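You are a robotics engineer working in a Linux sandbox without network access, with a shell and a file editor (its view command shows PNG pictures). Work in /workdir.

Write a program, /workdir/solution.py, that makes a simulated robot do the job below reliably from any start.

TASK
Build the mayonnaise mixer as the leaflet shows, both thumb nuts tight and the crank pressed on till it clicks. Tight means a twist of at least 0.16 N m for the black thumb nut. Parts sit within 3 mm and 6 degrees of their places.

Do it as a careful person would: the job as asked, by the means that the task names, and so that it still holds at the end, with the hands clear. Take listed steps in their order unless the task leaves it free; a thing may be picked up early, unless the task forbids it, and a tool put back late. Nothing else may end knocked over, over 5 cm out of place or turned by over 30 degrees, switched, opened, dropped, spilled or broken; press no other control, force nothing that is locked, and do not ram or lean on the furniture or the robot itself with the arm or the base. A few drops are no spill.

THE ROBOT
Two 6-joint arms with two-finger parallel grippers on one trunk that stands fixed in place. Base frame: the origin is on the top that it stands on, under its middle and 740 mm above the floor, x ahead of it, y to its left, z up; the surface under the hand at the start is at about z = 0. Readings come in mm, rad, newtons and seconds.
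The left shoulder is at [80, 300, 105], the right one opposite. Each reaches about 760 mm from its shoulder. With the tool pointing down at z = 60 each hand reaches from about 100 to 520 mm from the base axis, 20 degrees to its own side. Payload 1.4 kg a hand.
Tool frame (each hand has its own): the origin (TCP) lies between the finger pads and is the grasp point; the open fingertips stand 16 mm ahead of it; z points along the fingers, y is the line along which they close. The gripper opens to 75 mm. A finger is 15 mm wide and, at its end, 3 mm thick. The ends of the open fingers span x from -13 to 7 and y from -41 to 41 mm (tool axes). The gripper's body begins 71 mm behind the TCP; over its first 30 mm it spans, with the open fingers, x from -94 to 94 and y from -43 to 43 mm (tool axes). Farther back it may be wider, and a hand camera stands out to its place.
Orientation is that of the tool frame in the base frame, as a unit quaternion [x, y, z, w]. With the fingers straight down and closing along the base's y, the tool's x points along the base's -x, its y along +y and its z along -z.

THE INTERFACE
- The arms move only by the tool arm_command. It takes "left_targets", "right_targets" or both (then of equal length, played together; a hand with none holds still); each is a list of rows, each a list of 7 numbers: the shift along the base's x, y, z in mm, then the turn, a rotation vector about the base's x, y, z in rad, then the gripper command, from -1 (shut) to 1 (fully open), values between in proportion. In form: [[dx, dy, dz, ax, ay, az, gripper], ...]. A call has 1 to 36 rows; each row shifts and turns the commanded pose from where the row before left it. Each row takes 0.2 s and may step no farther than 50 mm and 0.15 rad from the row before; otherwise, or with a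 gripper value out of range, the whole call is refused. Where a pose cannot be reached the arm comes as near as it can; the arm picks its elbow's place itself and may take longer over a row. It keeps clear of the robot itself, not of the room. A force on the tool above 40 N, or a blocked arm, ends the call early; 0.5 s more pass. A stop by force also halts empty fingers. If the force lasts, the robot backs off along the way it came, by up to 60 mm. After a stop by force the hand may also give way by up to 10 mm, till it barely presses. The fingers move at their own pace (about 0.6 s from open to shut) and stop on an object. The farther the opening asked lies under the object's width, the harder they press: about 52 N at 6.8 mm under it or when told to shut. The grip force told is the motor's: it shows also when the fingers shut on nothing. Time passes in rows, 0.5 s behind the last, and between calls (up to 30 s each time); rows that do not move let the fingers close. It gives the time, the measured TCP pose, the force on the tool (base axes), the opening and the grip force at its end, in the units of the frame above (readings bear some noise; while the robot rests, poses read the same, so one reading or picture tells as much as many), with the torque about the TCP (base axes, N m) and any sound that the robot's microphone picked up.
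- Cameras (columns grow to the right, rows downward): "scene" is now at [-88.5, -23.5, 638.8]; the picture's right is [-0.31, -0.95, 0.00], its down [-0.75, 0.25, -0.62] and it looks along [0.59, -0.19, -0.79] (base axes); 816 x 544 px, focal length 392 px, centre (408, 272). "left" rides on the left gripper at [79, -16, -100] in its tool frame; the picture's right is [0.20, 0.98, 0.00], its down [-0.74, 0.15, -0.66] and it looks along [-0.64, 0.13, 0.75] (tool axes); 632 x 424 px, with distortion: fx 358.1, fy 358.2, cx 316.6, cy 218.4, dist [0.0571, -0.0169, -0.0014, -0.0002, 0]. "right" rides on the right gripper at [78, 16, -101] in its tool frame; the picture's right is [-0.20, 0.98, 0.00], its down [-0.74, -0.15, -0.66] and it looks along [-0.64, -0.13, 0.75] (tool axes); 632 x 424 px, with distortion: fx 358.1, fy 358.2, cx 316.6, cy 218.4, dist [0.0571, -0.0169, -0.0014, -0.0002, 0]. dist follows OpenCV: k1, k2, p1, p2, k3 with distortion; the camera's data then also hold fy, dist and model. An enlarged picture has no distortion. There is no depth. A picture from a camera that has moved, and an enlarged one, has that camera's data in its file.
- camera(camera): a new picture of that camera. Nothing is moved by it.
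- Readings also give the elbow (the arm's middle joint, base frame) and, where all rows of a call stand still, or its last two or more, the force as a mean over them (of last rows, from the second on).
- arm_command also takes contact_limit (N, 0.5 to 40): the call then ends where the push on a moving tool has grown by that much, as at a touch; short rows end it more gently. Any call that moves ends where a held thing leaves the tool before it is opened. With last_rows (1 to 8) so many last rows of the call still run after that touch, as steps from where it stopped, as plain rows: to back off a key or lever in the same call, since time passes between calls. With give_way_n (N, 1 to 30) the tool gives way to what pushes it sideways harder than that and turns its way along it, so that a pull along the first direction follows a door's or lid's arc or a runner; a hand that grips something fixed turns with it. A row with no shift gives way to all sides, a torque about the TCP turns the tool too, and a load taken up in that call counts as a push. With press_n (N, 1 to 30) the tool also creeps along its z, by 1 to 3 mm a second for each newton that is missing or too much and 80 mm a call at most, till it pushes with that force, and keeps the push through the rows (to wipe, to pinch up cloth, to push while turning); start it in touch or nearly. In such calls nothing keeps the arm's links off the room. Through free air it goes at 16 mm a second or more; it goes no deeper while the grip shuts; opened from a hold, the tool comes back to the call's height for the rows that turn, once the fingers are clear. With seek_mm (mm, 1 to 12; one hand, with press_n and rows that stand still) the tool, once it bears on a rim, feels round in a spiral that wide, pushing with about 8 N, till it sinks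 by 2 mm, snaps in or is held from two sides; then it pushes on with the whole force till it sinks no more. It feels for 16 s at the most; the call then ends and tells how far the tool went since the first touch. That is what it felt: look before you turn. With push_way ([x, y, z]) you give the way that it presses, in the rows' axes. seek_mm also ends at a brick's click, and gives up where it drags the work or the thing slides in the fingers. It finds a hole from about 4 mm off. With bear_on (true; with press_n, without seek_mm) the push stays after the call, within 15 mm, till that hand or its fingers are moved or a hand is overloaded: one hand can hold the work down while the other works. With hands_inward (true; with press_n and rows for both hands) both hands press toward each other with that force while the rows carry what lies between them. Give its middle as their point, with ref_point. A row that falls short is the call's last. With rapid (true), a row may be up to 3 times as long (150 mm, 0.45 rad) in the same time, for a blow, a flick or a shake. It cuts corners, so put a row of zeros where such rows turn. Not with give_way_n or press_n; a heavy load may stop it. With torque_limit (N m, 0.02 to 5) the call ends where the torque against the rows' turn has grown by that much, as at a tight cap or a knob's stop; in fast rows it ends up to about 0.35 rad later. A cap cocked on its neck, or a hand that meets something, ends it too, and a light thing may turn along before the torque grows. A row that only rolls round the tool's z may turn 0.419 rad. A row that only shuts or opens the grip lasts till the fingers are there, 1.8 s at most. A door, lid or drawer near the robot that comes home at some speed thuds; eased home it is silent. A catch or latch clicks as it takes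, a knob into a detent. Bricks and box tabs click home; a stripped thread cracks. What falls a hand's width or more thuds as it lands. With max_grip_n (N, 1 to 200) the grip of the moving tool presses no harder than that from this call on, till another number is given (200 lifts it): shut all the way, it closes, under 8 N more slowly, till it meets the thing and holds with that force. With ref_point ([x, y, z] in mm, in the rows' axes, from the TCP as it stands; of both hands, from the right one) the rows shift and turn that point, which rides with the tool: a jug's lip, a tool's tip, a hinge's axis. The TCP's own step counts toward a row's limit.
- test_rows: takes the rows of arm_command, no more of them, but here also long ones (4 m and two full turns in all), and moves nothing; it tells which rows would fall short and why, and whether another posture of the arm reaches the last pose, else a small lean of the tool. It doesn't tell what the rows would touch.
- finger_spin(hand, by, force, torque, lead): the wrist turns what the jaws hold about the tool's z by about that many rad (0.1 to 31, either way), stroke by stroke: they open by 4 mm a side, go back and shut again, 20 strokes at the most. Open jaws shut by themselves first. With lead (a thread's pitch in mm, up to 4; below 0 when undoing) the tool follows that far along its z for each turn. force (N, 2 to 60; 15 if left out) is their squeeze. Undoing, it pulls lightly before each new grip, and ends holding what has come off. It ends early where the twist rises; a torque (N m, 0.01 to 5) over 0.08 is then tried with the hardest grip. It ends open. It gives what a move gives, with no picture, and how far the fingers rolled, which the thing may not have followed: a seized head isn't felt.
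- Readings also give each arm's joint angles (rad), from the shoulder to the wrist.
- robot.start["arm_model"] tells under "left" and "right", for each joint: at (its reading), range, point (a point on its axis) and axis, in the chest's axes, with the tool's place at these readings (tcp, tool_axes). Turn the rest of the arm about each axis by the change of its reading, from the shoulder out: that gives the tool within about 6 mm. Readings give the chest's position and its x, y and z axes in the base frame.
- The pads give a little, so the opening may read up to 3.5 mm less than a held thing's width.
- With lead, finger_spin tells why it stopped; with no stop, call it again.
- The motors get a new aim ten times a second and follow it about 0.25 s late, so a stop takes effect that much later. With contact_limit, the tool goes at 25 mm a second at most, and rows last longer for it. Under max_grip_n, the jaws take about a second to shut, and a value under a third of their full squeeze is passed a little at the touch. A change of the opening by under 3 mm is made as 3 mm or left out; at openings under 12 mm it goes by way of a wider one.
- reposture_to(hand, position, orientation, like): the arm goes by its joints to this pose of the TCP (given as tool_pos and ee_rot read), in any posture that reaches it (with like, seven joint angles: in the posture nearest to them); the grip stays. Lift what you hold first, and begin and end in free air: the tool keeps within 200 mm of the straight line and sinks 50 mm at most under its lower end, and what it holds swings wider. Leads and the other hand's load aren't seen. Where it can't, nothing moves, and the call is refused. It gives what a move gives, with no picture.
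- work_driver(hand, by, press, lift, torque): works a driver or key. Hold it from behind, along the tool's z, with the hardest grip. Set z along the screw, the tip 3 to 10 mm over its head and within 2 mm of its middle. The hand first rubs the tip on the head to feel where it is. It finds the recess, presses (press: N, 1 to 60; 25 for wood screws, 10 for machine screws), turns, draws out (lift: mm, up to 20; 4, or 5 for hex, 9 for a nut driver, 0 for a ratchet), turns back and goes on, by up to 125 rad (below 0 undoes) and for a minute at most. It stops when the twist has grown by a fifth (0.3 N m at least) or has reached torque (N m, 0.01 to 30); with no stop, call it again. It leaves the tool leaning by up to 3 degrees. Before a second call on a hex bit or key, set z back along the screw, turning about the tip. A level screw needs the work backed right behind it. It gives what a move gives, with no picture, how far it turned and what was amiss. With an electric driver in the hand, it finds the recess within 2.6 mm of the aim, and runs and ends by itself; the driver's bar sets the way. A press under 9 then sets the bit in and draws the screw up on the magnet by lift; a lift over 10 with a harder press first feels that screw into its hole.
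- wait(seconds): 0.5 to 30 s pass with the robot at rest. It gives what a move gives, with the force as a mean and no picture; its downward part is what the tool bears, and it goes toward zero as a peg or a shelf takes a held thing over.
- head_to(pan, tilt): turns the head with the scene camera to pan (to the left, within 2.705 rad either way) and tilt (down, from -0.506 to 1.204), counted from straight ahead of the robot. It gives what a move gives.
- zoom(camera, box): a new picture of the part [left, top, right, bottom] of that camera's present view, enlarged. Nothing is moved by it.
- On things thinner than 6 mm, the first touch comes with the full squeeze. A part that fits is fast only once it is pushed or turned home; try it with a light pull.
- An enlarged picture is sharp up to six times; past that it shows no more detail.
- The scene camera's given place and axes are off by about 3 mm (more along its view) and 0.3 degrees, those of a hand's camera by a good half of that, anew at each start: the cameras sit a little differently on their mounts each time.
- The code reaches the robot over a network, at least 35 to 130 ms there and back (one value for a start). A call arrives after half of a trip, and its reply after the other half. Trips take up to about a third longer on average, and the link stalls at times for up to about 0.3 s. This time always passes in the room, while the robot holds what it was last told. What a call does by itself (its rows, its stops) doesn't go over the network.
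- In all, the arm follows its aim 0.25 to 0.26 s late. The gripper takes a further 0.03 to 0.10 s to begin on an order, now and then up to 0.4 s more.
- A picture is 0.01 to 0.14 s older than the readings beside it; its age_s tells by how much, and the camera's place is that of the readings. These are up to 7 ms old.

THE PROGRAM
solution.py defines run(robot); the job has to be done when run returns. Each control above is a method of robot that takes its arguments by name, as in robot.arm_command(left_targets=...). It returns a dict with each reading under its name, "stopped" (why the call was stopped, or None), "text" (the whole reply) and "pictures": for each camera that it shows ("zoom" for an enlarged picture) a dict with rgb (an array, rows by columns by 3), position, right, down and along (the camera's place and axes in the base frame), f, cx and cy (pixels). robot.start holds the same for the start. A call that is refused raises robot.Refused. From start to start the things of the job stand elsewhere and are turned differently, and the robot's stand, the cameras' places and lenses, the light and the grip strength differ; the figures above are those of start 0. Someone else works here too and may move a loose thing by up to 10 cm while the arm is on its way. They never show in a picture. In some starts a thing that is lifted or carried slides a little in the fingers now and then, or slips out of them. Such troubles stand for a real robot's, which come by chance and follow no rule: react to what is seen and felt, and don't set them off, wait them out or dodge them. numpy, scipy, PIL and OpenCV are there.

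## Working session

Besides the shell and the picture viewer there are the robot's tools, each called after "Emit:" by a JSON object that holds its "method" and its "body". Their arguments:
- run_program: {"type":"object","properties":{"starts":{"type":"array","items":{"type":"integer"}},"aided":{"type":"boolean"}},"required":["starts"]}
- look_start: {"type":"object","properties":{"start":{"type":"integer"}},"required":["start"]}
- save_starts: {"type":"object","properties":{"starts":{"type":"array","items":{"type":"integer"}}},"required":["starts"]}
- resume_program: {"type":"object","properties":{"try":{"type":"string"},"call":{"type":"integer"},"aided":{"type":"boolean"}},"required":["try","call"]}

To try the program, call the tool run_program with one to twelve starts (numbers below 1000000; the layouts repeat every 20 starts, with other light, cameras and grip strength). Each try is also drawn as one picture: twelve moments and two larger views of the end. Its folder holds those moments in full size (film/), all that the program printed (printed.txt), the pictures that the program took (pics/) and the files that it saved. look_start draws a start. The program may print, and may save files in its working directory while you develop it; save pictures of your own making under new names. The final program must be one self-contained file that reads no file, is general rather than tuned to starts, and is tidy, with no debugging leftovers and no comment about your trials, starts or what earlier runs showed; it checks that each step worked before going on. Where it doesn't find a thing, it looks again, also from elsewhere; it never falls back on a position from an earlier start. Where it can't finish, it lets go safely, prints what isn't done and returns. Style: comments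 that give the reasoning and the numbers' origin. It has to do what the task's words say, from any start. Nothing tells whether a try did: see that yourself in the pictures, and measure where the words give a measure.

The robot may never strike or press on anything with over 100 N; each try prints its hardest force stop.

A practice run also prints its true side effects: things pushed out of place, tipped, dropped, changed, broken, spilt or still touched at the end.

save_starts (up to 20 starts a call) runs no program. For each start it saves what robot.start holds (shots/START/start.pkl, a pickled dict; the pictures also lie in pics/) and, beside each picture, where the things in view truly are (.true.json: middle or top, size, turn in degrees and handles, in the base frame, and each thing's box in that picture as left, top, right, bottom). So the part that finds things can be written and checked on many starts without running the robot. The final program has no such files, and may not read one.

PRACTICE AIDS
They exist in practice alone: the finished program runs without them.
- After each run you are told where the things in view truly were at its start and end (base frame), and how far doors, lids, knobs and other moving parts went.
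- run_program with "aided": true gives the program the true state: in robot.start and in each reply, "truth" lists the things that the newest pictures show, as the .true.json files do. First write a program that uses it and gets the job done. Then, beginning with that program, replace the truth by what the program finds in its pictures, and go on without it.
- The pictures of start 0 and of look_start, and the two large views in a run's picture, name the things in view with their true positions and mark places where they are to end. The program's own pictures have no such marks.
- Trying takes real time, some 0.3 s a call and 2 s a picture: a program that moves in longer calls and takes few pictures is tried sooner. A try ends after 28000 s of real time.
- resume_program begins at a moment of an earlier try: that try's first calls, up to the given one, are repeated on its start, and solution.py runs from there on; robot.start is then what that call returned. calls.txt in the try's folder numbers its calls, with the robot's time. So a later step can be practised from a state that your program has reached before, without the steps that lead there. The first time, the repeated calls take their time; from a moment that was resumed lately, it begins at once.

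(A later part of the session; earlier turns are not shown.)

```bash
cd /workdir; ls; wc -l dev/*.py; cat dev/p1_geom.py
```

```text
dev
pics
runs
shots
solution.py
start0
   19 dev/dbg.py
   17 dev/devlog.py
   55 dev/ex.py
   28 dev/kin0.py
  103 dev/models_dev.py
  261 dev/p1_geom.py
  232 dev/p2_vision.py
  111 dev/p3_kin.py
  173 dev/p4_parts.py
  141 dev/p5_arm.py
  141 dev/p6_find.py
  227 dev/p7_bench.py
  179 dev/p8_plan.py
   11 dev/sheet.py
 1698 total
import functools
import itertools

import cv2
import numpy as np
from scipy.linalg import eigvalsh
from scipy.sparse.csgraph import dijkstra
from scipy.spatial.distance import cdist
from scipy.spatial.transform import Rotation


# ------------------------------------------------------------------ poses
# A pose is a 4 x 4 matrix; lengths are mm, angles rad.

X, Y, Z = np.eye(3)
deg = np.radians
norm = np.linalg.norm


def pose(p=(0, 0, 0), R=None):
    T = np.eye(4)
    T[:3, 3] = p
    if R is not None:
        T[:3, :3] = R
    return T


def rot(v):
    return Rotation.from_rotvec(v).as_matrix()


def rotvec(R):
    return Rotation.from_matrix(R[..., :3, :3]).as_rotvec()


def turn(v):
    return pose(R=rot(v))


def inv(T):
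    return pose(-T[:3, :3].T @ T[:3, 3], T[:3, :3].T)


def true_up(T):
    """T with its axes made square again, so that rounding errors don't pile up."""
    U, _, Vt = np.linalg.svd(T[:3, :3])
    return pose(T[:3, 3], U @ Vt)


def apply(T, points):
    return np.asarray(points, float) @ T[:3, :3].T + T[:3, 3]


def unit(v):
    return v / (norm(v, axis=-1, keepdims=True) + 1e-12)


def angle(a, b):
    return np.arccos(np.clip(unit(a) @ unit(b), -1, 1))


def swing(a, b):
    """The shortest turn that takes direction a to b, as a rotation vector."""
    axis = np.cross(a, b)
    if norm(axis) < 1e-9:
        axis = np.cross(a, X if abs(a[0]) < 0.9 else Y)
    return unit(axis) * angle(a, b)


def moved(T, step):
    """T shifted by step[:3] and turned about its own origin by step[3:] (outer axes)."""
    return pose(T[:3, 3] + step[:3], rot(step[3:]) @ T[:3, :3])


def step_to(A, B):
    """The step for which moved(A, step) is B."""
    return np.r_[B[:3, 3] - A[:3, 3], rotvec(B[:3, :3] @ A[:3, :3].T)]


# ------------------------------------------------------------------ shapes

class Shape:
    """A thing's form in its own frame, built of turned pieces, blocks and balls.

    The one description gives the edges to look for in pictures, tells what hides what,
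    and gives distances for keeping clear."""

    def __init__(self, pitch=1.5, slack=0.1):
        self.pitch = pitch                      # mm between the points on an edge
        self.slack = slack                      # mm by which the real thing may differ
        self.lines = np.zeros((0, 6))           # point and direction of sharp edges
        self.cones = np.zeros((0, 8))           # x, y, z0, z1, r0, r1, has an outline, bore
        self.rounds = []                        # wires and rounded edges: the ends of the axis, radius, is a wire
        self.blocks = []                        # each: its planes (normal, offset)
        self.balls = np.zeros((0, 4))           # centre and radius
        self.skin = np.zeros((0, 3))            # points on the surface, its corners among them

    def line(self, a, b):
        a, b = np.array(a, float), np.array(b, float)
        n = int(norm(b - a) / self.pitch + 0.613) or 1
        points = a + np.outer((np.arange(n) + 0.5) / n, b - a)
        self.lines = np.r_[self.lines, np.c_[points, np.tile(unit(b - a), (n, 1))]]
        return self

    def path(self, *points):
            self.line(a, b)
        return self

    def circle(self, r, z, at=(0, 0)):
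        a = np.linspace(0, 2 * np.pi, int(2 * np.pi * r / self.pitch + 8.613), endpoint=False)
        c, s = np.cos(a), np.sin(a)
        self.lines = np.r_[self.lines, np.c_[at[0] + r * c, at[1] + r * s, z + 0 * a, -s, c, 0 * a]]
        return self

    def turned(self, profile, at=(0, 0), rims=None, outline=True, bore=0):
        """A solid of revolution through (radius, height) pairs from the bottom up.
        rims: which of these pairs show as sharp circles (all, if left out).
        With a bore it is a thin or clear wall, which hides nothing."""
        around = np.arange(16) * np.pi / 8
        for (r0, z0), (r1, z1) in zip(profile, profile[1:]):
            if z1 > z0:
                self.cones = np.r_[self.cones, [[*at, z0, z1, r0, r1, outline, bore]]]
                for r, z in np.linspace((r0, z0), (r1, z1), int((z1 - z0) / 25) + 2):
                    a = around[::1 if r > 15 else 2 if r > 5 else 4]
                    self.skin = np.r_[self.skin, np.c_[at[0] + r * np.cos(a), at[1] + r * np.sin(a), z + 0 * a]]
        for i, (r, z) in enumerate(profile):
            if rims is None or i in rims:
                self.circle(r, z, at)
        return self

    def box(self, xs, ys, zs, edges=True):
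        corners = np.array(list(itertools.product(xs, ys, zs)), float)
        for i, j in itertools.combinations(range(8), 2):
            if i ^ j in (1, 2, 4):
                self.skin = np.r_[self.skin, np.linspace(*corners[[i, j]], int(norm(corners[i] - corners[j]) / 15) + 2)]
                if edges:
                    self.line(corners[i], corners[j])
        self.blocks.append(np.c_[np.r_[-np.eye(3), np.eye(3)], np.r_[corners[0], -corners[7]]])
        return self

    def slab(self, x, y, height, r):
        """A plate of half-widths x and y, whose upper edges are rounded by r."""
        corners = np.array([(i * (x - r), j * (y - r), height - r) for i, j in ((1, 1), (1, -1), (-1, -1), (-1, 1))])
        self.rounds += [(a, b, r, False) for a, b in zip(corners, np.roll(corners, -1, 0))]
        return self.box((1 - x, x - 1), (1 - y, y - 1), (0, height - r), False).box(
            (r - x, x - r), (r - y, y - r), (0, height), False)

    def wire(self, r, *points):
        self.rounds += [(a, b, r, True) for a, b in zip(np.array(points), np.array(points[1:]))]
        return self

    def beads(self, balls):
        self.balls = np.r_[self.balls, balls]
        self.skin = np.r_[self.skin, *[balls[:, :3] + balls[:, 3:] * way for way in (-1, 1)]]
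        return self

    def edges(self, eye):
        """Sharp edges, and the outlines that the turned pieces have when seen from eye."""
        out = [self.lines]
        for x, y, z0, z1, r0, r1, outline, _ in self.cones:
            k = (r1 - r0) / (z1 - z0)
            cos = (r0 + k * (eye[2] - z0)) / (np.hypot(eye[0] - x, eye[1] - y) + 1e-9)
            n = int((z1 - z0) / self.pitch + 0.213)
            if outline and n and abs(cos) < 1:
                h = (np.arange(n) + 0.5) / n * (z1 - z0)
                for a in np.arctan2(eye[1] - y, eye[0] - x) + np.arccos(cos) * np.array([1, -1]):
                    along = np.array([k * np.cos(a), k * np.sin(a), 1])
                    foot = [x + r0 * np.cos(a), y + r0 * np.sin(a), z0]
                    out.append(np.c_[foot + np.outer(h, along), np.tile(unit(along), (n, 1))])
        for a, b, r, wire in self.rounds:
            way, n = unit(b - a), int(norm(b - a) / self.pitch)
            across = unit(np.cross(way, eye - a))
            for side in (across, -across):
                # On its near side a plate's rounded edge has no outline; it shades off into its shadow.
                if wire or (side @ np.cross(Z, way) > 0 and side[2] > -0.2):
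                    out.append(np.c_[np.linspace(a, b, n) + r * side, np.tile(way, (n, 1))])
        return np.concatenate(out)

    def middle(self):
        return (self.skin.min(0) + self.skin.max(0)) / 2

    def radius(self):
        return norm(self.skin - self.middle, axis=1).max()

    def hides(self, points, eye, grow=-0.25):
        """Which points are hidden from eye. Shrunk a little, a solid leaves its own edges in view."""
        hidden = np.zeros(len(points), bool)
        middle, radius = self.middle, self.radius
        rays = eye - points
        t = np.clip(((middle - points) * rays).sum(1) / (rays * rays).sum(1), 0, 1)
        near = norm(points + t[:, None] * rays - middle, axis=1) < radius + grow + 1
        p, d = points[near], rays[near]
        hit = np.zeros(len(p), bool)
        x, y, z0, z1, r0, r1 = self.cones[self.cones[:, 7] == 0, :6].T
        if len(x) and len(p):
            px, py, pz = p[:, :1] - x, p[:, 1:2] - y, p[:, 2:]
            dx, dy, dz = d[:, :1], d[:, 1:2], d[:, 2:] + 1e-9
            ta, tb = (z0 - grow / 2 - pz) / dz, (z1 + grow / 2 - pz) / dz
            t0, t1 = np.maximum(np.minimum(ta, tb), 0), np.minimum(np.maximum(ta, tb), 1)
            k = (r1 - r0) / (z1 - z0)
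            r, dr = r0 + grow + k * (pz - z0), k * dz
            a, b, c = dx * dx + dy * dy - dr * dr, px * dx + py * dy - r * dr, px * px + py * py - r * r
            inside = [(a * t + 2 * b) * t + c < 0 for t in (t0, t1, np.clip(-b / (a + 1e-12), t0, t1))]
            hit |= ((t1 > t0) & np.any(inside, 0)).any(1)
        for planes in self.blocks if len(p) else []:
            gap, rate = p @ planes[:, :3].T + planes[:, 3] - grow, d @ planes[:, :3].T + 1e-12
            t = -gap / rate
            hit |= np.where(rate < 0, t, 0).max(1).clip(0) < np.where(rate > 0, t, 1).min(1).clip(None, 1)
        # A camera isn't hidden by its own housing.
        balls = self.balls[norm(self.balls[:, :3] - eye, axis=1) > self.balls[:, 3] + 20]
        if len(balls) and len(p):
            to, way = balls[:, :3] - eye, -unit(d)
            t = (way @ to.T).clip(0, norm(d, axis=1)[:, None])
            hit |= ((to * to).sum(1) - 2 * t * (way @ to.T) + t * t < (balls[:, 3] + grow) ** 2).any(1)
        hidden[near] = hit
        return hidden

    def distance(self, points):
        """How far each point is from the solid; below naught inside it."""
        best = np.full(len(points), 1e9)
        x, y, z0, z1, r0, r1, _, bore = self.cones.T
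        if len(x):
            z, r = points[:, 2:], np.hypot(points[:, :1] - x, points[:, 1:2] - y)
            k = (r1 - r0) / (z1 - z0)
            side = (r - r0 - k * (np.clip(z, z0, z1) - z0)) / np.hypot(1, k)
            side = np.where(bore > 0, np.maximum(side, bore - r), side)
            end = np.maximum(z0 - z, z - z1)
            best = np.where((side > 0) & (end > 0), np.hypot(side, end), np.maximum(side, end)).min(1)
        for planes in self.blocks:
            gaps = points @ planes[:, :3].T + planes[:, 3]
            best = np.minimum(best, norm(gaps.clip(0), axis=1) + gaps.max(1).clip(None, 0))
        if len(self.balls):
            best = np.minimum(best, (cdist(points, self.balls[:, :3]) - self.balls[:, 3]).min(1))
        return best


class Body:
    """A frame, with or without a shape, that stands in the room or rides on a parent."""

    def __init__(self, name, shape=None, T=None, parent=None, grow=-0.25):
        self.name, self.shape, self.parent, self.grow = name, shape, parent, grow
        self.local = np.eye(4) if T is None else T

    @property
    def T(self):
        return self.local if self.parent is None else self.parent.T @ self.local

    @T.setter
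    def T(self, T):
        self.local = true_up(T if self.parent is None else inv(self.parent.T) @ T)

    def attach(self, parent):
        T = self.T
        self.parent = parent
        self.T = T

    def rides_on(self, other):
        return self is other or (self.parent is not None and self.parent.rides_on(other))
```

```bash
cd /workdir; cat dev/p2_vision.py
```

```text
from p1_geom import *  #DEV


# ------------------------------------------------------------------ pictures

WAYS = 8            # edge directions told apart in a search


def camera_pose(data):
    return true_up(pose(data["position"], np.c_[data["right"], data["down"], data["along"]]))


class Picture:
    """A picture without distortion; camera is the Body whose pose it was taken from."""

    def __init__(self, data, camera):
        self.rgb, self.camera = data["rgb"], camera
        # Pixel centres lie at whole numbers here, half a pixel from the camera's count.
        self.f, self.centre = data["f"], np.array([data["cx"], data["cy"]]) - 0.5
        self.size = np.array(self.rgb.shape[1::-1])
        if "dist" in data:
            # A 5 % longer lens keeps the straightened picture free of empty borders.
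            lens, straight = (np.array([[fx, 0, self.centre[0]], [0, fy, self.centre[1]], [0, 0, 1]])
                              for fx, fy in ((self.f, data["fy"]), (1.05 * self.f,) * 2))
            grid = cv2.initUndistortRectifyMap(lens, np.array(data["dist"], float), None, straight,
                                               self.rgb.shape[1::-1], cv2.CV_32FC1)
            self.rgb = cv2.remap(self.rgb, *grid, cv2.INTER_CUBIC, borderMode=cv2.BORDER_REPLICATE)
            self.f *= 1.05
        # On a log scale an edge counts the same in the light and in the shade.
        self.log = cv2.GaussianBlur(np.log(self.rgb.astype(np.float32) + 25), (0, 0), 0.8)
        self.maps = {}

    def project(self, points):
        p = apply(inv(self.camera.T), points)
        return self.centre + self.f * p[..., :2] / np.maximum(p[..., 2:], 1)

    def ray(self, pixel):
        return self.camera.T[:3, :3] @ np.r_[(np.asarray(pixel) - self.centre) / self.f, 1]

    def shows(self, points, border=3):
        uv = self.project(points)
        return ((uv > border) & (uv < self.size - 1 - border)).all(-1) & \
               (apply(inv(self.camera.T), points)[..., 2] > 20)

    def pixel(self, point):
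        """The width of a pixel at that point, in mm."""
        return apply(inv(self.camera.T), point)[..., 2] / self.f

    def normals(self, points, directions):
        along = unit(self.project(points + 0.05 * directions) - self.project(points))
        return np.c_[-along[:, 1], along[:, 0]]

    def sample(self, image, uv):
        flat = uv.reshape(len(uv), -1, 2).astype(np.float32)
        out = cv2.remap(image, flat, None, cv2.INTER_LINEAR, borderMode=cv2.BORDER_REPLICATE)
        return out.reshape(uv.shape[:-1] + image.shape[2:])

    def crossings(self, uv, normals, reach, keep=5):
        """The strongest edges that cross each normal within reach: offsets (px) and strengths (0..1)."""
        offsets = np.arange(-reach - 2, reach + 3)
        along = np.c_[normals[:, 1], -normals[:, 0]]
        grid = uv[:, None, None] + offsets[:, None, None] * normals[:, None, None] \
            + np.array([-1.5, 0, 1.5])[:, None] * along[:, None, None]
        strip = self.sample(self.log, grid)
        across = norm((strip[:, 2:] - strip[:, :-2]).mean(2), axis=-1) / 2
        askew = norm(strip[:, 1:-1, 2] - strip[:, 1:-1, 0], axis=-1) / 3
        before, here, after = across[:, :-2], across[:, 1:-1], across[:, 2:]
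        peak = (here > before) & (here >= after)
        shift = 0.5 * (before - after) / np.minimum(before - 2 * here + after, -1e-9)
        # Grain gives slopes of about 0.01 a pixel; an edge that runs askew is another edge.
        strength = peak * here ** 2 / (here ** 2 + 0.03 ** 2 + (2.5 * askew[:, 1:-1]) ** 2)
        best = np.argsort(-strength, axis=1)[:, :keep]
        return (np.take_along_axis(offsets[2:-2] + shift.clip(-1, 1), best, 1),
                np.take_along_axis(strength, best, 1))

    def edge_maps(self, shrink):
        """For each direction, how much an edge runs that way nearby. Clutter, which has edges of
        all directions, comes out as naught."""
        if shrink not in self.maps:
            small = cv2.resize(self.log, None, fx=1 / shrink, fy=1 / shrink, interpolation=cv2.INTER_AREA)
            gx, gy = (cv2.Scharr(small, -1, i, 1 - i) / 32 for i in (1, 0))
            xx, yy, xy = (gx * gx).sum(2), (gy * gy).sum(2), (gx * gy).sum(2)
            way = np.arctan2(2 * xy, xx - yy) / 2
            strength = (xx + yy) / (xx + yy + 0.04 ** 2)
            maps = np.array([cv2.GaussianBlur(cv2.dilate(strength * np.cos(way - k * np.pi / WAYS) ** 10,
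                                                         np.ones((2, 2))), (0, 0), 0.7) for k in range(WAYS)])
            self.maps[shrink] = maps - maps.mean(0)
        return self.maps[shrink]


def hidden(points, eye, blockers):
    out = np.zeros(len(points), bool)
    for other in blockers:
        back = inv(other.T)
        out[~out] = other.shape.hides(apply(back, points[~out]), apply(back, eye), other.grow)
    return out


def visible_edges(body, picture, blockers, spacing=3.0, border=3):
    """The points of the body's edges that this picture can show, some spacing pixels apart
    (in the body's frame), and their directions."""
    T, eye = body.T, picture.camera.T[:3, 3]
    edges = body.shape.edges(apply(inv(T), eye))
    points, directions = apply(T, edges[:, :3]), edges[:, 3:] @ T[:3, :3].T
    seen_length = norm(np.cross(directions, unit(points - eye)), axis=1)
    share = np.minimum(body.shape.pitch * seen_length / np.maximum(picture.pixel(points), 1e-3) / spacing, 1)
    keep = picture.shows(points, border) & (np.diff(np.floor(np.cumsum(share)), prepend=0) > 0)
    keep[keep] = ~hidden(points[keep], eye, [body] + [b for b in blockers if b is not body])
    return edges[keep]


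class Match:
    """The edges found round one body's edges in one picture."""

    def __init__(self, body, picture, blockers, reach):
        self.body, self.picture = body, picture
        self.edges = visible_edges(body, picture, blockers)
        if len(self.edges):
            points = apply(body.T, self.edges[:, :3])
            self.uv = picture.project(points)
            self.normals = picture.normals(points, self.edges[:, 3:] @ body.T[:3, :3].T)
            self.offsets, self.strengths = picture.crossings(self.uv, self.normals, reach)

    def misses(self, blur):
        """The points, how far (px) the likely edge lies from each, and how sure that is."""
        points = apply(self.body.T, self.edges[:, :3])
        miss = self.offsets - ((self.picture.project(points) - self.uv) * self.normals).sum(1)[:, None]
        weight = self.strengths * np.exp(-0.5 * (miss / blur) ** 2)
        total = weight.sum(1)
        return points, (weight * miss).sum(1) / (total + 1e-9), total / (total + 0.15)

    def gradient(self, points):
        """How far the points cross their normals in the picture for each mm of shift in the room."""
        C = self.picture.camera.T
        p = apply(inv(C), points)
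        g = np.c_[self.normals, -(self.normals * p[:, :2]).sum(1) / p[:, 2]] * (self.picture.f / p[:, 2:])
        return g @ C[:3, :3].T


def loose(shift, tilt, z=None, yaw=None):
    """A covariance for a pose: mm and degrees; z and yaw, about the room's upright, may differ."""
    return np.diag(np.r_[shift, shift, shift if z is None else z,
                         deg([tilt, tilt, tilt if yaw is None else yaw])] ** 2 + 1e-10)


def fit(pictures, bodies, free, blockers, reach=8, expected=None):
    """Move the free frames till the bodies' edges lie on those in the pictures.

    free maps each frame to the covariance of its pose about the expected one (by default, where
    it is now). reach is how many pixels off the edges may be at first; each round halves it.
    Returns the covariances left, and for each body the share of its edges that were found and
    their number."""
    frames = list(free)
    expected = {f: (expected or {}).get(f, f.local) for f in frames}
    prior = [np.linalg.inv(free[f]) for f in frames]
    blur = reach / 2
    while True:
        matches = [Match(b, p, blockers, int(2.5 * blur + 1.5)) for p in pictures for b in bodies]
        matches = [m for m in matches if len(m.edges)]
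        for width in (blur, blur * 0.85, blur * 0.7, blur * 0.6):
            H, g = np.zeros((6 * len(frames),) * 2), np.zeros(6 * len(frames))
            for i, f in enumerate(frames):
                at = slice(6 * i, 6 * i + 6)
                H[at, at] = prior[i]
                g[at] = prior[i] @ step_to(f.T, expected[f] if f.parent is None else f.parent.T @ expected[f])
            for m in matches:
                points, miss, sure = m.misses(width)
                slope = m.gradient(points)
                J = np.hstack([np.c_[slope, np.cross(points - f.T[:3, 3], slope)]
                               * (m.body.rides_on(f) - m.picture.camera.rides_on(f)) for f in frames])
                # Neighbouring points err alike, so each counts as if it were 1.5 px unsure, or more;
                # and however many there are, they can't place a thing better than its form is known.
                slack = m.body.shape.slack / m.picture.pixel(points)
                weighted = J.T * (sure / (max(1.5, 1.5 * width) ** 2 + slack ** 2 * len(points) / 2))
                H += weighted @ J
                g += weighted @ miss
            step = np.linalg.solve(H, g)
            changes = [inv(f.T) @ moved(f.T, step[6 * i:6 * i + 6]) for i, f in enumerate(frames)]
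            for f, change in zip(frames, changes):
                f.local = true_up(f.local @ change)
        if blur < 1.3:
            break
        blur = max(blur / 2, 1.2)
    found = {b: np.concatenate([m.misses(0.8)[2] for m in matches if m.body is b] + [[]]) for b in bodies}
    cov = np.linalg.inv(H)
    return ({f: cov[6 * i:6 * i + 6, 6 * i:6 * i + 6] for i, f in enumerate(frames)},
            {b: (s.mean() if len(s) else 0.0, len(s)) for b, s in found.items()})


def slide(maps, uv, layers, reach):
    """The mean of maps[layer] at the points uv, for every shift of up to reach pixels.
    The layers count about alike, however many points each has."""
    total = np.zeros((len(maps),) + (2 * reach + 1,) * 2, np.float32)
    height, width = maps.shape[1:]
    for (u, v), k in zip(np.round(uv).astype(int) - reach, layers):
        u0, v0, u1, v1 = max(u, 0), max(v, 0), min(u + 2 * reach + 1, width), min(v + 2 * reach + 1, height)
        if u1 > u0 and v1 > v0:
            total[k, v0 - v:v1 - v, u0 - u:u1 - u] += maps[k, v0:v1, u0:u1]
    counts = np.bincount(layers, minlength=len(maps))
    weights = 1 / (counts + 0.5 * counts.mean())
    return np.tensordot(weights, total, 1) / (weights @ counts)


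def way_of(normals):
    return np.round(np.arctan2(normals[:, 1], normals[:, 0]) * WAYS / np.pi).astype(int) % WAYS


def aim_camera(picture, frame, bodies, blockers, doubt, tries=3):
    """Poses of the frame that carries the camera, turned by up to doubt about the camera,
    at which the bodies' edges lie best on the picture's; the best first."""
    start, eye = frame.T, picture.camera.T[:3, 3]
    edges = [(b.T, visible_edges(b, picture, blockers, 6)) for b in bodies]
    points = np.concatenate([apply(T, e[:, :3]) for T, e in edges])
    directions = np.concatenate([e[:, 3:] @ T[:3, :3].T for T, e in edges])
    every = len(points) // 300 + 1
    points, directions = points[::every], directions[::every]
    shrink, cell = 3, doubt / 1.5
    reach = int(picture.f * cell / shrink * 0.6) + 1
    C, found = picture.camera.T[:3, :3], []
    for turned in itertools.product((-cell, 0, cell), (-cell, 0, cell), np.arange(-doubt, doubt + 0.01, 0.025)):
        R = rot(C @ turned)
        seen = (points - eye) @ R + eye
        score = slide(picture.edge_maps(shrink), (picture.project(seen) + 0.5) / shrink,
                      way_of(picture.normals(seen, directions @ R)), reach)
        v, u = np.unravel_index(score.argmax(), score.shape)
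        shift = (np.array([u, v]) - reach) * shrink / picture.f
        found.append((score.max(), R @ rot(C @ [shift[1], -shift[0], 0])))
    chosen = []
    for _, R in sorted(found, key=lambda item: -item[0]):
        if len(chosen) < tries and all(norm(rotvec(R @ other.T)) > 0.03 for other in chosen):
            chosen.append(R)
    return [pose(eye - R @ eye, R) @ start for R in chosen]
```

```bash
cd /workdir; cat dev/p3_kin.py; cat dev/p4_parts.py
```

```text
from p2_vision import *  #DEV


# ------------------------------------------------------------------ an arm's geometry
# Lengths from robot.start["arm_model"], turned back to the posture with all links square.

SHOULDERS = {"left": np.array([60.0, 300.0, 105.0]), "right": np.array([60.0, -300.0, 105.0])}
SHOULDER_OUT, UPPER_ARM, FOREARM, FOREARM_UP, WRIST = 20.0, 264.0, 245.0, 60.0, 74.0
TCP_IN_WRIST = np.array([44.0, 0.0, 166.3])     # tool axes: the fingers stand off the roll axis
LOWEST = np.array([-2.583, -1.536, 0.035, -1.536, 0.035, -2.059])
HIGHEST = np.array([3.019, 2.059, 3.054, 1.536, 3.107, 2.059])
TOOL_IN_ROLL = np.c_[-Z, Y, X]


def about(axis, angles):
    """The turn about that axis, for one angle or an array of them."""
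    K, a = np.cross(np.eye(3), axis), np.asarray(angles)[..., None, None]
    return np.eye(3) + np.sin(a) * K + (1 - np.cos(a)) * (K @ K)


def links(q, base):
    """Frames of the upper arm, the forearm, the wrist and the tool, for one or many postures."""
    q = np.asarray(q, float)
    q1, q2, q3, q4, q5, q6 = np.moveaxis(q, -1, 0)
    waist = about(Z, q1)
    upper, fore, wrist = (waist @ about(Y, a) for a in (q2, q2 + q3 - np.pi / 2, q2 + q3 + q4 - np.pi / 2))
    tool = wrist @ about(Z, np.pi / 2 - q5) @ about(X, q6) @ TOOL_IN_ROLL
    shoulder = base + waist @ (SHOULDER_OUT * X)
    elbow = shoulder + upper @ (UPPER_ARM * Z)
    centre = elbow + fore @ [FOREARM, 0, FOREARM_UP] + wrist @ (WRIST * X)
    T = np.zeros((4,) + q.shape[:-1] + (4, 4))
    T[..., :3, :3] = upper, fore, wrist, tool
    T[..., :3, 3] = shoulder, elbow, centre, centre + tool @ TCP_IN_WRIST
    T[..., 3, 3] = 1
    return T


def inverse(T, base):
    """The posture (elbow up) for one or many tool poses; NaN where the arm is too short."""
    R = T[..., :3, :3]
    centre = T[..., :3, 3] - R @ TCP_IN_WRIST - base
    q1 = np.arctan2(centre[..., 1], centre[..., 0])
    M = about(Z, -q1) @ R @ TOOL_IN_ROLL.T
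    pitch = np.arctan2(-M[..., 2, 0], M[..., 0, 0])
    q5 = np.pi / 2 - np.arcsin(M[..., 1, 0].clip(-1, 1))
    q6 = np.arctan2(-M[..., 1, 2], M[..., 1, 1])
    out = np.hypot(centre[..., 0], centre[..., 1]) - SHOULDER_OUT - WRIST * np.cos(pitch)
    up = centre[..., 2] + WRIST * np.sin(pitch)
    fore, span = np.hypot(FOREARM, FOREARM_UP), np.hypot(out, up)
    cos = (span ** 2 - UPPER_ARM ** 2 - fore ** 2) / (2 * UPPER_ARM * fore)
    bend = np.arccos(np.where(abs(cos) < 1, cos, np.nan))
    q2 = np.arctan2(out, up) - np.arctan2(fore * np.sin(bend), UPPER_ARM + fore * np.cos(bend))
    q3 = bend + np.arctan2(FOREARM_UP, FOREARM)
    return np.stack([q1, q2, q3, pitch - q2 - q3 + np.pi / 2, q5, q6], -1)


def jacobian(q):
    """The tool's step (mm, rad) for each joint's rad."""
    T, *others = links(q + 1e-5 * np.eye(7, 6, -1), np.zeros(3))[3]
    return np.array([step_to(T, other) for other in others]).T / 1e-5


def room_in_joints(q):
    """How far the tightest joint is from its end; below naught where there is no such posture."""
    return np.nan_to_num(np.minimum(q - LOWEST, HIGHEST - q).min(-1), nan=-1)


# ------------------------------------------------------------------ an arm's bulk
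# Measured in the scene camera's pictures of the arm; tool axes unless told otherwise.

TIP = 16.0                                      # the fingertips stand this far ahead of the TCP
# Along a finger, from its tip back: z, the x of its slanted edge, and its thickness.
FINGER = np.array([(TIP, -6, 2.8), (-12, -30, 7), (-38, -53, 18), (-56, -95, 26), (-80, -95, 26)])
FINGER_EDGE = 6.3                               # the x of its straight edge, which faces the camera


def finger_balls():
    """Balls that fill the finger on the +y side, with its pad at y = 0."""
    balls = []
    for z in (14.6, 11.5, 8, 4, -1, -7, -14, -23, -34, -48, -66):
        back, thick = (np.interp(-z, -FINGER[:, 0], FINGER[:, k]) for k in (1, 2))
        r = thick / 2
        balls += [(x, r, z, r) for x in np.linspace(back + r, FINGER_EDGE - r, 4 if z > 10 else 5)]
    return np.array(balls)


def finger_outline(side):
    """The outline of a finger as its hand's camera sees it."""
    points = [(6.6, 25.8, -56.4), (6.8, 7.1, -11.5), (6.1, 2.8, 15.8), (6.1, 0, 15.8), (-5.9, 0, 15.8),
              (-30, 0.75, -12.3), (-53, 2.4, -38.3)]
    shape = Shape(slack=0.05).path(*np.array(points) * [1, side, 1])
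    shape.skin = np.array(points)
    return shape


FINGER_BALLS = finger_balls()
# All but the fingers are given 4 mm more than they measure, since nothing aims them.
BALLS_ON_LINKS = (
    np.array([(0, 0, z, 48) for z in (90, 150, 210, 264)], float),
    np.array([(30, 0, 55, 55)] + [(x, 0, 60, 42) for x in (85, 135, 185)], float),
    np.array([(-74, 0, 0, 48), (-35, 0, 25, 42), (0, 0, 38, 42), (0, 0, 0, 38)], float),
    np.array([(x, y, -80, 21) for x in (-82, -56, -30, -5) for y in (-28, 0, 28)]
             + [(-44, 0, -108, 36), (-44, 0, -138, 36), (-84, 0, -108, 24)], float))


def hand_balls(opening, camera):
    """The gripper's balls at that opening, with the camera on its stalk."""
    finger = FINGER_BALLS + [0, opening / 2, 0, 0]
    housing = camera[:3, 3] - 19 * camera[:3, 2]
    stalk = np.c_[np.linspace((0, 0, -120), housing, 7)[:-1], np.full(6, 11)]
    return np.r_[finger, finger * [1, -1, 1, 1], BALLS_ON_LINKS[3], stalk, [[*housing, 25]]]
from p3_kin import *  #DEV


# ------------------------------------------------------------------ the kit
# Sizes were measured by laying these shapes over enlarged pictures of the parts. Each frame has
# z up from the part's underside as built in, and x along the stand toward the crank's end.

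POSTS, JAR_AT, BEARINGS, AXLE, BOSS = (-95, 95), (-20, 0), (-39, -1), (48, 0), (-20, -38)
BOARD_TOP, REST_TOP = 12, 20                    # above the table
FOOT_TOP, POST_TOP, ROD_TOP = 12, 128, 176      # above the stand's underside
BOARD_HALF = np.array([160.5, 340.5])


def stand_shape():
    shape = Shape().turned([(59, FOOT_TOP), (59, 23.4)], JAR_AT, rims=[1], bore=53).circle(55, 23.4, JAR_AT)
    for x in POSTS:
        shape.turned([(7.9, FOOT_TOP), (7.9, POST_TOP), (3, POST_TOP), (3, ROD_TOP - 1), (2, ROD_TOP)], (x, 0), [0, 1, 4])
    return shape


def rack_shape():
    """The two cups and the two sleeves that are fixed on the board, in the board's frame."""
    shape = Shape(slack=0.3)
    for at, outer, inner, top in (((-95, 295), 19.8, 15.7, 46.6), ((-95, 215), 19.8, 15.7, 46.6),
                                  ((115, -225), 8.4, 4.6, 30), ((115, -300), 8.4, 4.6, 30)):
        shape.turned([(outer, BOARD_TOP), (outer, top)], at, rims=[1], bore=inner).circle(inner, top, at)
    return shape


def rests_shape():
    """The two bars on the board that the strap lies on."""
    return (Shape().box((22, 58), (-63.5, -56.5), (BOARD_TOP, REST_TOP), False)
            .box((22, 58), (76.5, 83.5), (BOARD_TOP, REST_TOP), False))


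def room_shape():
    """The table, the two walls, and room for the cloths and tins beside the board; board's frame."""
    return (Shape(slack=1).box((-450, 400), (-600, 900), (-50, 0), False)
            .box((390, 440), (-600, 900), (0, 800), False).box((-900, 400), (-640, -585), (0, 800), False)
            .box((-180, 300), (365, 650), (0, 55), False).box((-70, 90), (-585, -405), (0, 45), False))


def leaflet_shape():
    """A sheet of 420 by 300 mm, x into it and z up along it, with the lines that frame its steps."""
    shape = Shape(4, 0.6).box((0, 8), (-210, 210), (0, 300), False).path((0, 210, 0), (0, 210, 300), (0, -210, 300), (0, -210, 0))
    for z in (7.5, 95, 183, 270):
        shape.line((0, -201, z), (0, 201, z))
    for y in np.linspace(-201, 201, 6):
        shape.line((0, y, 95), (0, y, 270))
    return shape


def gear_shape(teeth, tip, root, height):
    shape = Shape()
    for k in range(teeth):
        shape.path(*[(r * np.cos(2 * np.pi * (k + at) / teeth), r * np.sin(2 * np.pi * (k + at) / teeth), height)
                     for r, at in ((root, -0.3), (tip, -0.16), (tip, 0.16), (root, 0.3), (root, 0.7))])
    return shape.turned([((tip + root) / 2, 0), ((tip + root) / 2, height)], rims=[], outline=False)


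def bridge_shape():
    shape = Shape().box((-107, 107), (-26, 26), (0, 8))
    for x in POSTS:
        shape.turned([(9, 8), (9, 28)], (x, 0)).circle(3.5, 28, (x, 0))
    for x in BEARINGS:
        shape.circle(18.8, 8, (x, 0)).circle(16.6, 8, (x, 0))
    shape.turned([(10, 8), (10, 11), (4, 11), (4, 22.5), (3, 23.5)], AXLE, rims=[0, 1, 2, 4])
    return shape.turned([(10, 0), (10, 22)], BOSS).circle(6.3, 22, BOSS)


def beater_shape():
    shape = Shape().turned([(3, 0), (3, 98), (13.4, 98), (16.3, 101), (16.3, 109), (18.5, 109), (18.5, 112),
                            (4, 112), (4, 126), (3, 127)], rims=[2, 3, 5, 6, 7, 9])
    for a in np.arange(1, 8, 2) * np.pi / 4:
        shape.wire(1, *[(r * np.cos(a), r * np.sin(a), z) for r, z in ((2, 1), (13.7, 7.5), (13.7, 65), (3, 80))])
    # The loops take up the room that they sweep, but hide nothing.
    return shape.turned([(3, 0), (14.7, 8), (14.7, 65), (3, 81)], rims=[], outline=False, bore=0.1)


def strap_shape():
    shape = Shape().box((-107, 107), (-14, 14), (0, 6)).circle(7.9, 6, AXLE)
    for x in POSTS:
        shape.circle(3.7, 6, (x, 0))
    return shape


def crank_shape():
    return (Shape().turned([(11.7, 0), (11.7, 17)]).circle(5.3, 0).box((10, 47), (-6, 6), (0, 5.6))
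            .turned([(4.9, 5.6), (8.8, 16.5), (8.9, 31.7), (4.6, 37)], KNOB, rims=[3]))


KNOB = (41, 0)
PLAIN = 0.66                                    # the share of a thing's edges that a picture shows, as a rule
ROUND = np.arange(24) * np.pi / 12              # headings of the hand about a round hold


class Kind:
    """What is alike in parts of one sort.

    holds: where the fingers can take it, as (x, y, the height that they must stay above, width,
    headings), the best first. tilts: in degrees, how it lies as laid out, and how it can lie after
    a fall. yaws: the turns about its own axis that look different. tint: its colour and some
    points inside the pieces that have it. guides: the heights above its seat at which it has
    to find a hole or a pin."""

    def __init__(self, shape, holds, guides, tilts=((0,), ()), yaws=(0,), tint=None, plain=PLAIN,
                 teeth=0, spins=True, leans=False, sides=(0,)):
        self.shape, self.holds, self.guides, self.tilts, self.yaws = shape, holds, guides, tilts, yaws
        self.tint, self.plain, self.teeth, self.spins, self.leans = tint, plain, teeth, spins, leans
        self.sides = sides
        if teeth:
            self.yaws = np.arange(3) * 2 * np.pi / 3 / teeth


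def ring_of(radius, z):
    return np.c_[radius * np.cos(ROUND[::3]), radius * np.sin(ROUND[::3]), np.full(8, z)]


KINDS = {
    "jar": Kind(Shape().turned([(52, 0), (52, 105)], bore=48.6).circle(48.6, 105),
                [(50.3 * np.cos(a), 50.3 * np.sin(a), 84, 3.4, [a + np.pi / 2, a - np.pi / 2], 0) for a in ROUND],
                guides=[10.5], plain=0.45),
    "bridge": Kind(bridge_shape(), [(*BOSS, 0, 20, ROUND, 0), (*BOSS, 8, 20, ROUND, 0)], guides=[48],
                   yaws=np.arange(72) * np.pi / 36, spins=False,
                   tint=("green", [(x, y, 8) for x in (-75, 25, 72) for y in (-18, 18)])),
    "beater": Kind(beater_shape(), [(0, 0, 112, 8, ROUND, 0)], guides=[109, 11], tilts=((0,), (88,)), teeth=4, plain=0.6),
    "small gear": Kind(gear_shape(25, 21.5, 17.3, 8).turned([(11, 8), (11, 15)]).circle(4.3, 15),
                       [(0, 0, 8, 22, ROUND, 0), (0, 0, 0, 43, ROUND, 0.3)], guides=[16], tilts=((0,), (180,)),
                       teeth=25, tint=("cream", ring_of(13, 8)), leans=True),
    "large gear": Kind(gear_shape(40, 32, 28.5, 8).turned([(10.7, 8), (10.7, 15), (7, 15), (7, 45), (5, 45),
                                                           (5, 57), (4, 58)], rims=[0, 1, 2, 3, 6]),
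                       [(0, 0, 26, 14, ROUND, 0)], guides=[12.5], tilts=((0,), (118,)),
                       teeth=40, tint=("brass", ring_of(22, 5)), plain=0.58),
    "strap": Kind(strap_shape(), [(x, 0, -6.5, 28, [0, np.pi], abs(x) / 60) for x in (0, -20, 20)],
                  sides=(-18, -12, 0, 12, 18), guides=[41, 28, 20], yaws=np.arange(72) * np.pi / 36, spins=False,
                  tint=("steel", [(x, 0, 6) for x in (-75, -40, -5, 25, 72)])),
    "nut": Kind(Shape().turned([(6.5, 0), (6.5, 4.5), (13.3, 4.5), (13.3, 16)]).circle(3.1, 16).circle(3.1, 0),
                [(0, 0, 2, 26.6, ROUND, 0)], guides=[0], tilts=((0,), (90, 180)), tint=("black", ring_of(8, 10)), leans=True),
    "crank": Kind(crank_shape(), [(0, 0, 1, 23.4, ROUND, 0), (0, 0, 6, 23.4, ROUND, 0.1), (*KNOB, 16, 17.8, ROUND, 1)], guides=[13],
                  tilts=((89, -89), (0,)), yaws=np.arange(36) * np.pi / 18,
                  tint=("red", [(*KNOB, z) for z in (17, 22, 27, 32)]), plain=0.58),
    "funnel": Kind(Shape().turned([(4.5, 0), (4.5, 20), (9, 20), (9, 39), (24, 59), (24, 73)],
                                  rims=[0, 2, 4, 5]).circle(20.4, 73),
                   [(0, 0, 57, 48, ROUND, 0), (0, 0, 22, 18, ROUND, 0.3)], guides=[20], tilts=((0,), (72, 180))),
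    "pin": Kind(Shape().turned([(3.5, 0), (3.5, 61), (8, 61), (8, 74), (6, 76)], rims=[2, 3, 4]),
                [(0, 0, 63, 16, ROUND, 0)], guides=[50], tilts=((0,), (86, 180)),
                tint=("red", [(0, 0, z) for z in (64, 68, 72)])),
}


class Part(Body):
    """A part of the mixer, and its seat: where the leaflet shows it, in the frame of what bears it."""

    def __init__(self, name, kind, bearer, seat):
        self.kind = KINDS[kind]
        super().__init__(name, self.kind.shape)
        self.bearer, self.seat = bearer, pose(seat)
        self.known = self.done = False


def parts_in_order(stand):
    """The parts in the order of the leaflet's steps 2 to 11; step 1, the stand, is there already."""
    jar = Part("jar", "jar", stand, (*JAR_AT, FOOT_TOP))
    bridge = Part("bridge", "bridge", stand, (0, 0, POST_TOP))
    sides = ("left", "right")
    beaters = [Part(f"{side} beater", "beater", bridge, (x, 0, 8 - 109)) for side, x in zip(sides, BEARINGS)]
    gears = [Part(f"{side} small gear", "small gear", beater, (0, 0, 112)) for side, beater in zip(sides, beaters)]
    large = Part("large gear", "large gear", bridge, (*AXLE, 11))
    strap = Part("strap", "strap", stand, (0, 0, POST_TOP + 28))
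    nuts = [Part(f"{side} thumb nut", "nut", stand, (x, 0, POST_TOP + 34)) for side, x in zip(sides, POSTS)]
    crank = Part("crank", "crank", large, (0, 0, 45))
    funnel = Part("funnel", "funnel", bridge, (*BOSS, 2))
    return [jar, bridge, *beaters, *gears, large, strap, *nuts, crank, funnel, Part("drip pin", "pin", funnel, (0, 0, 10))]
```

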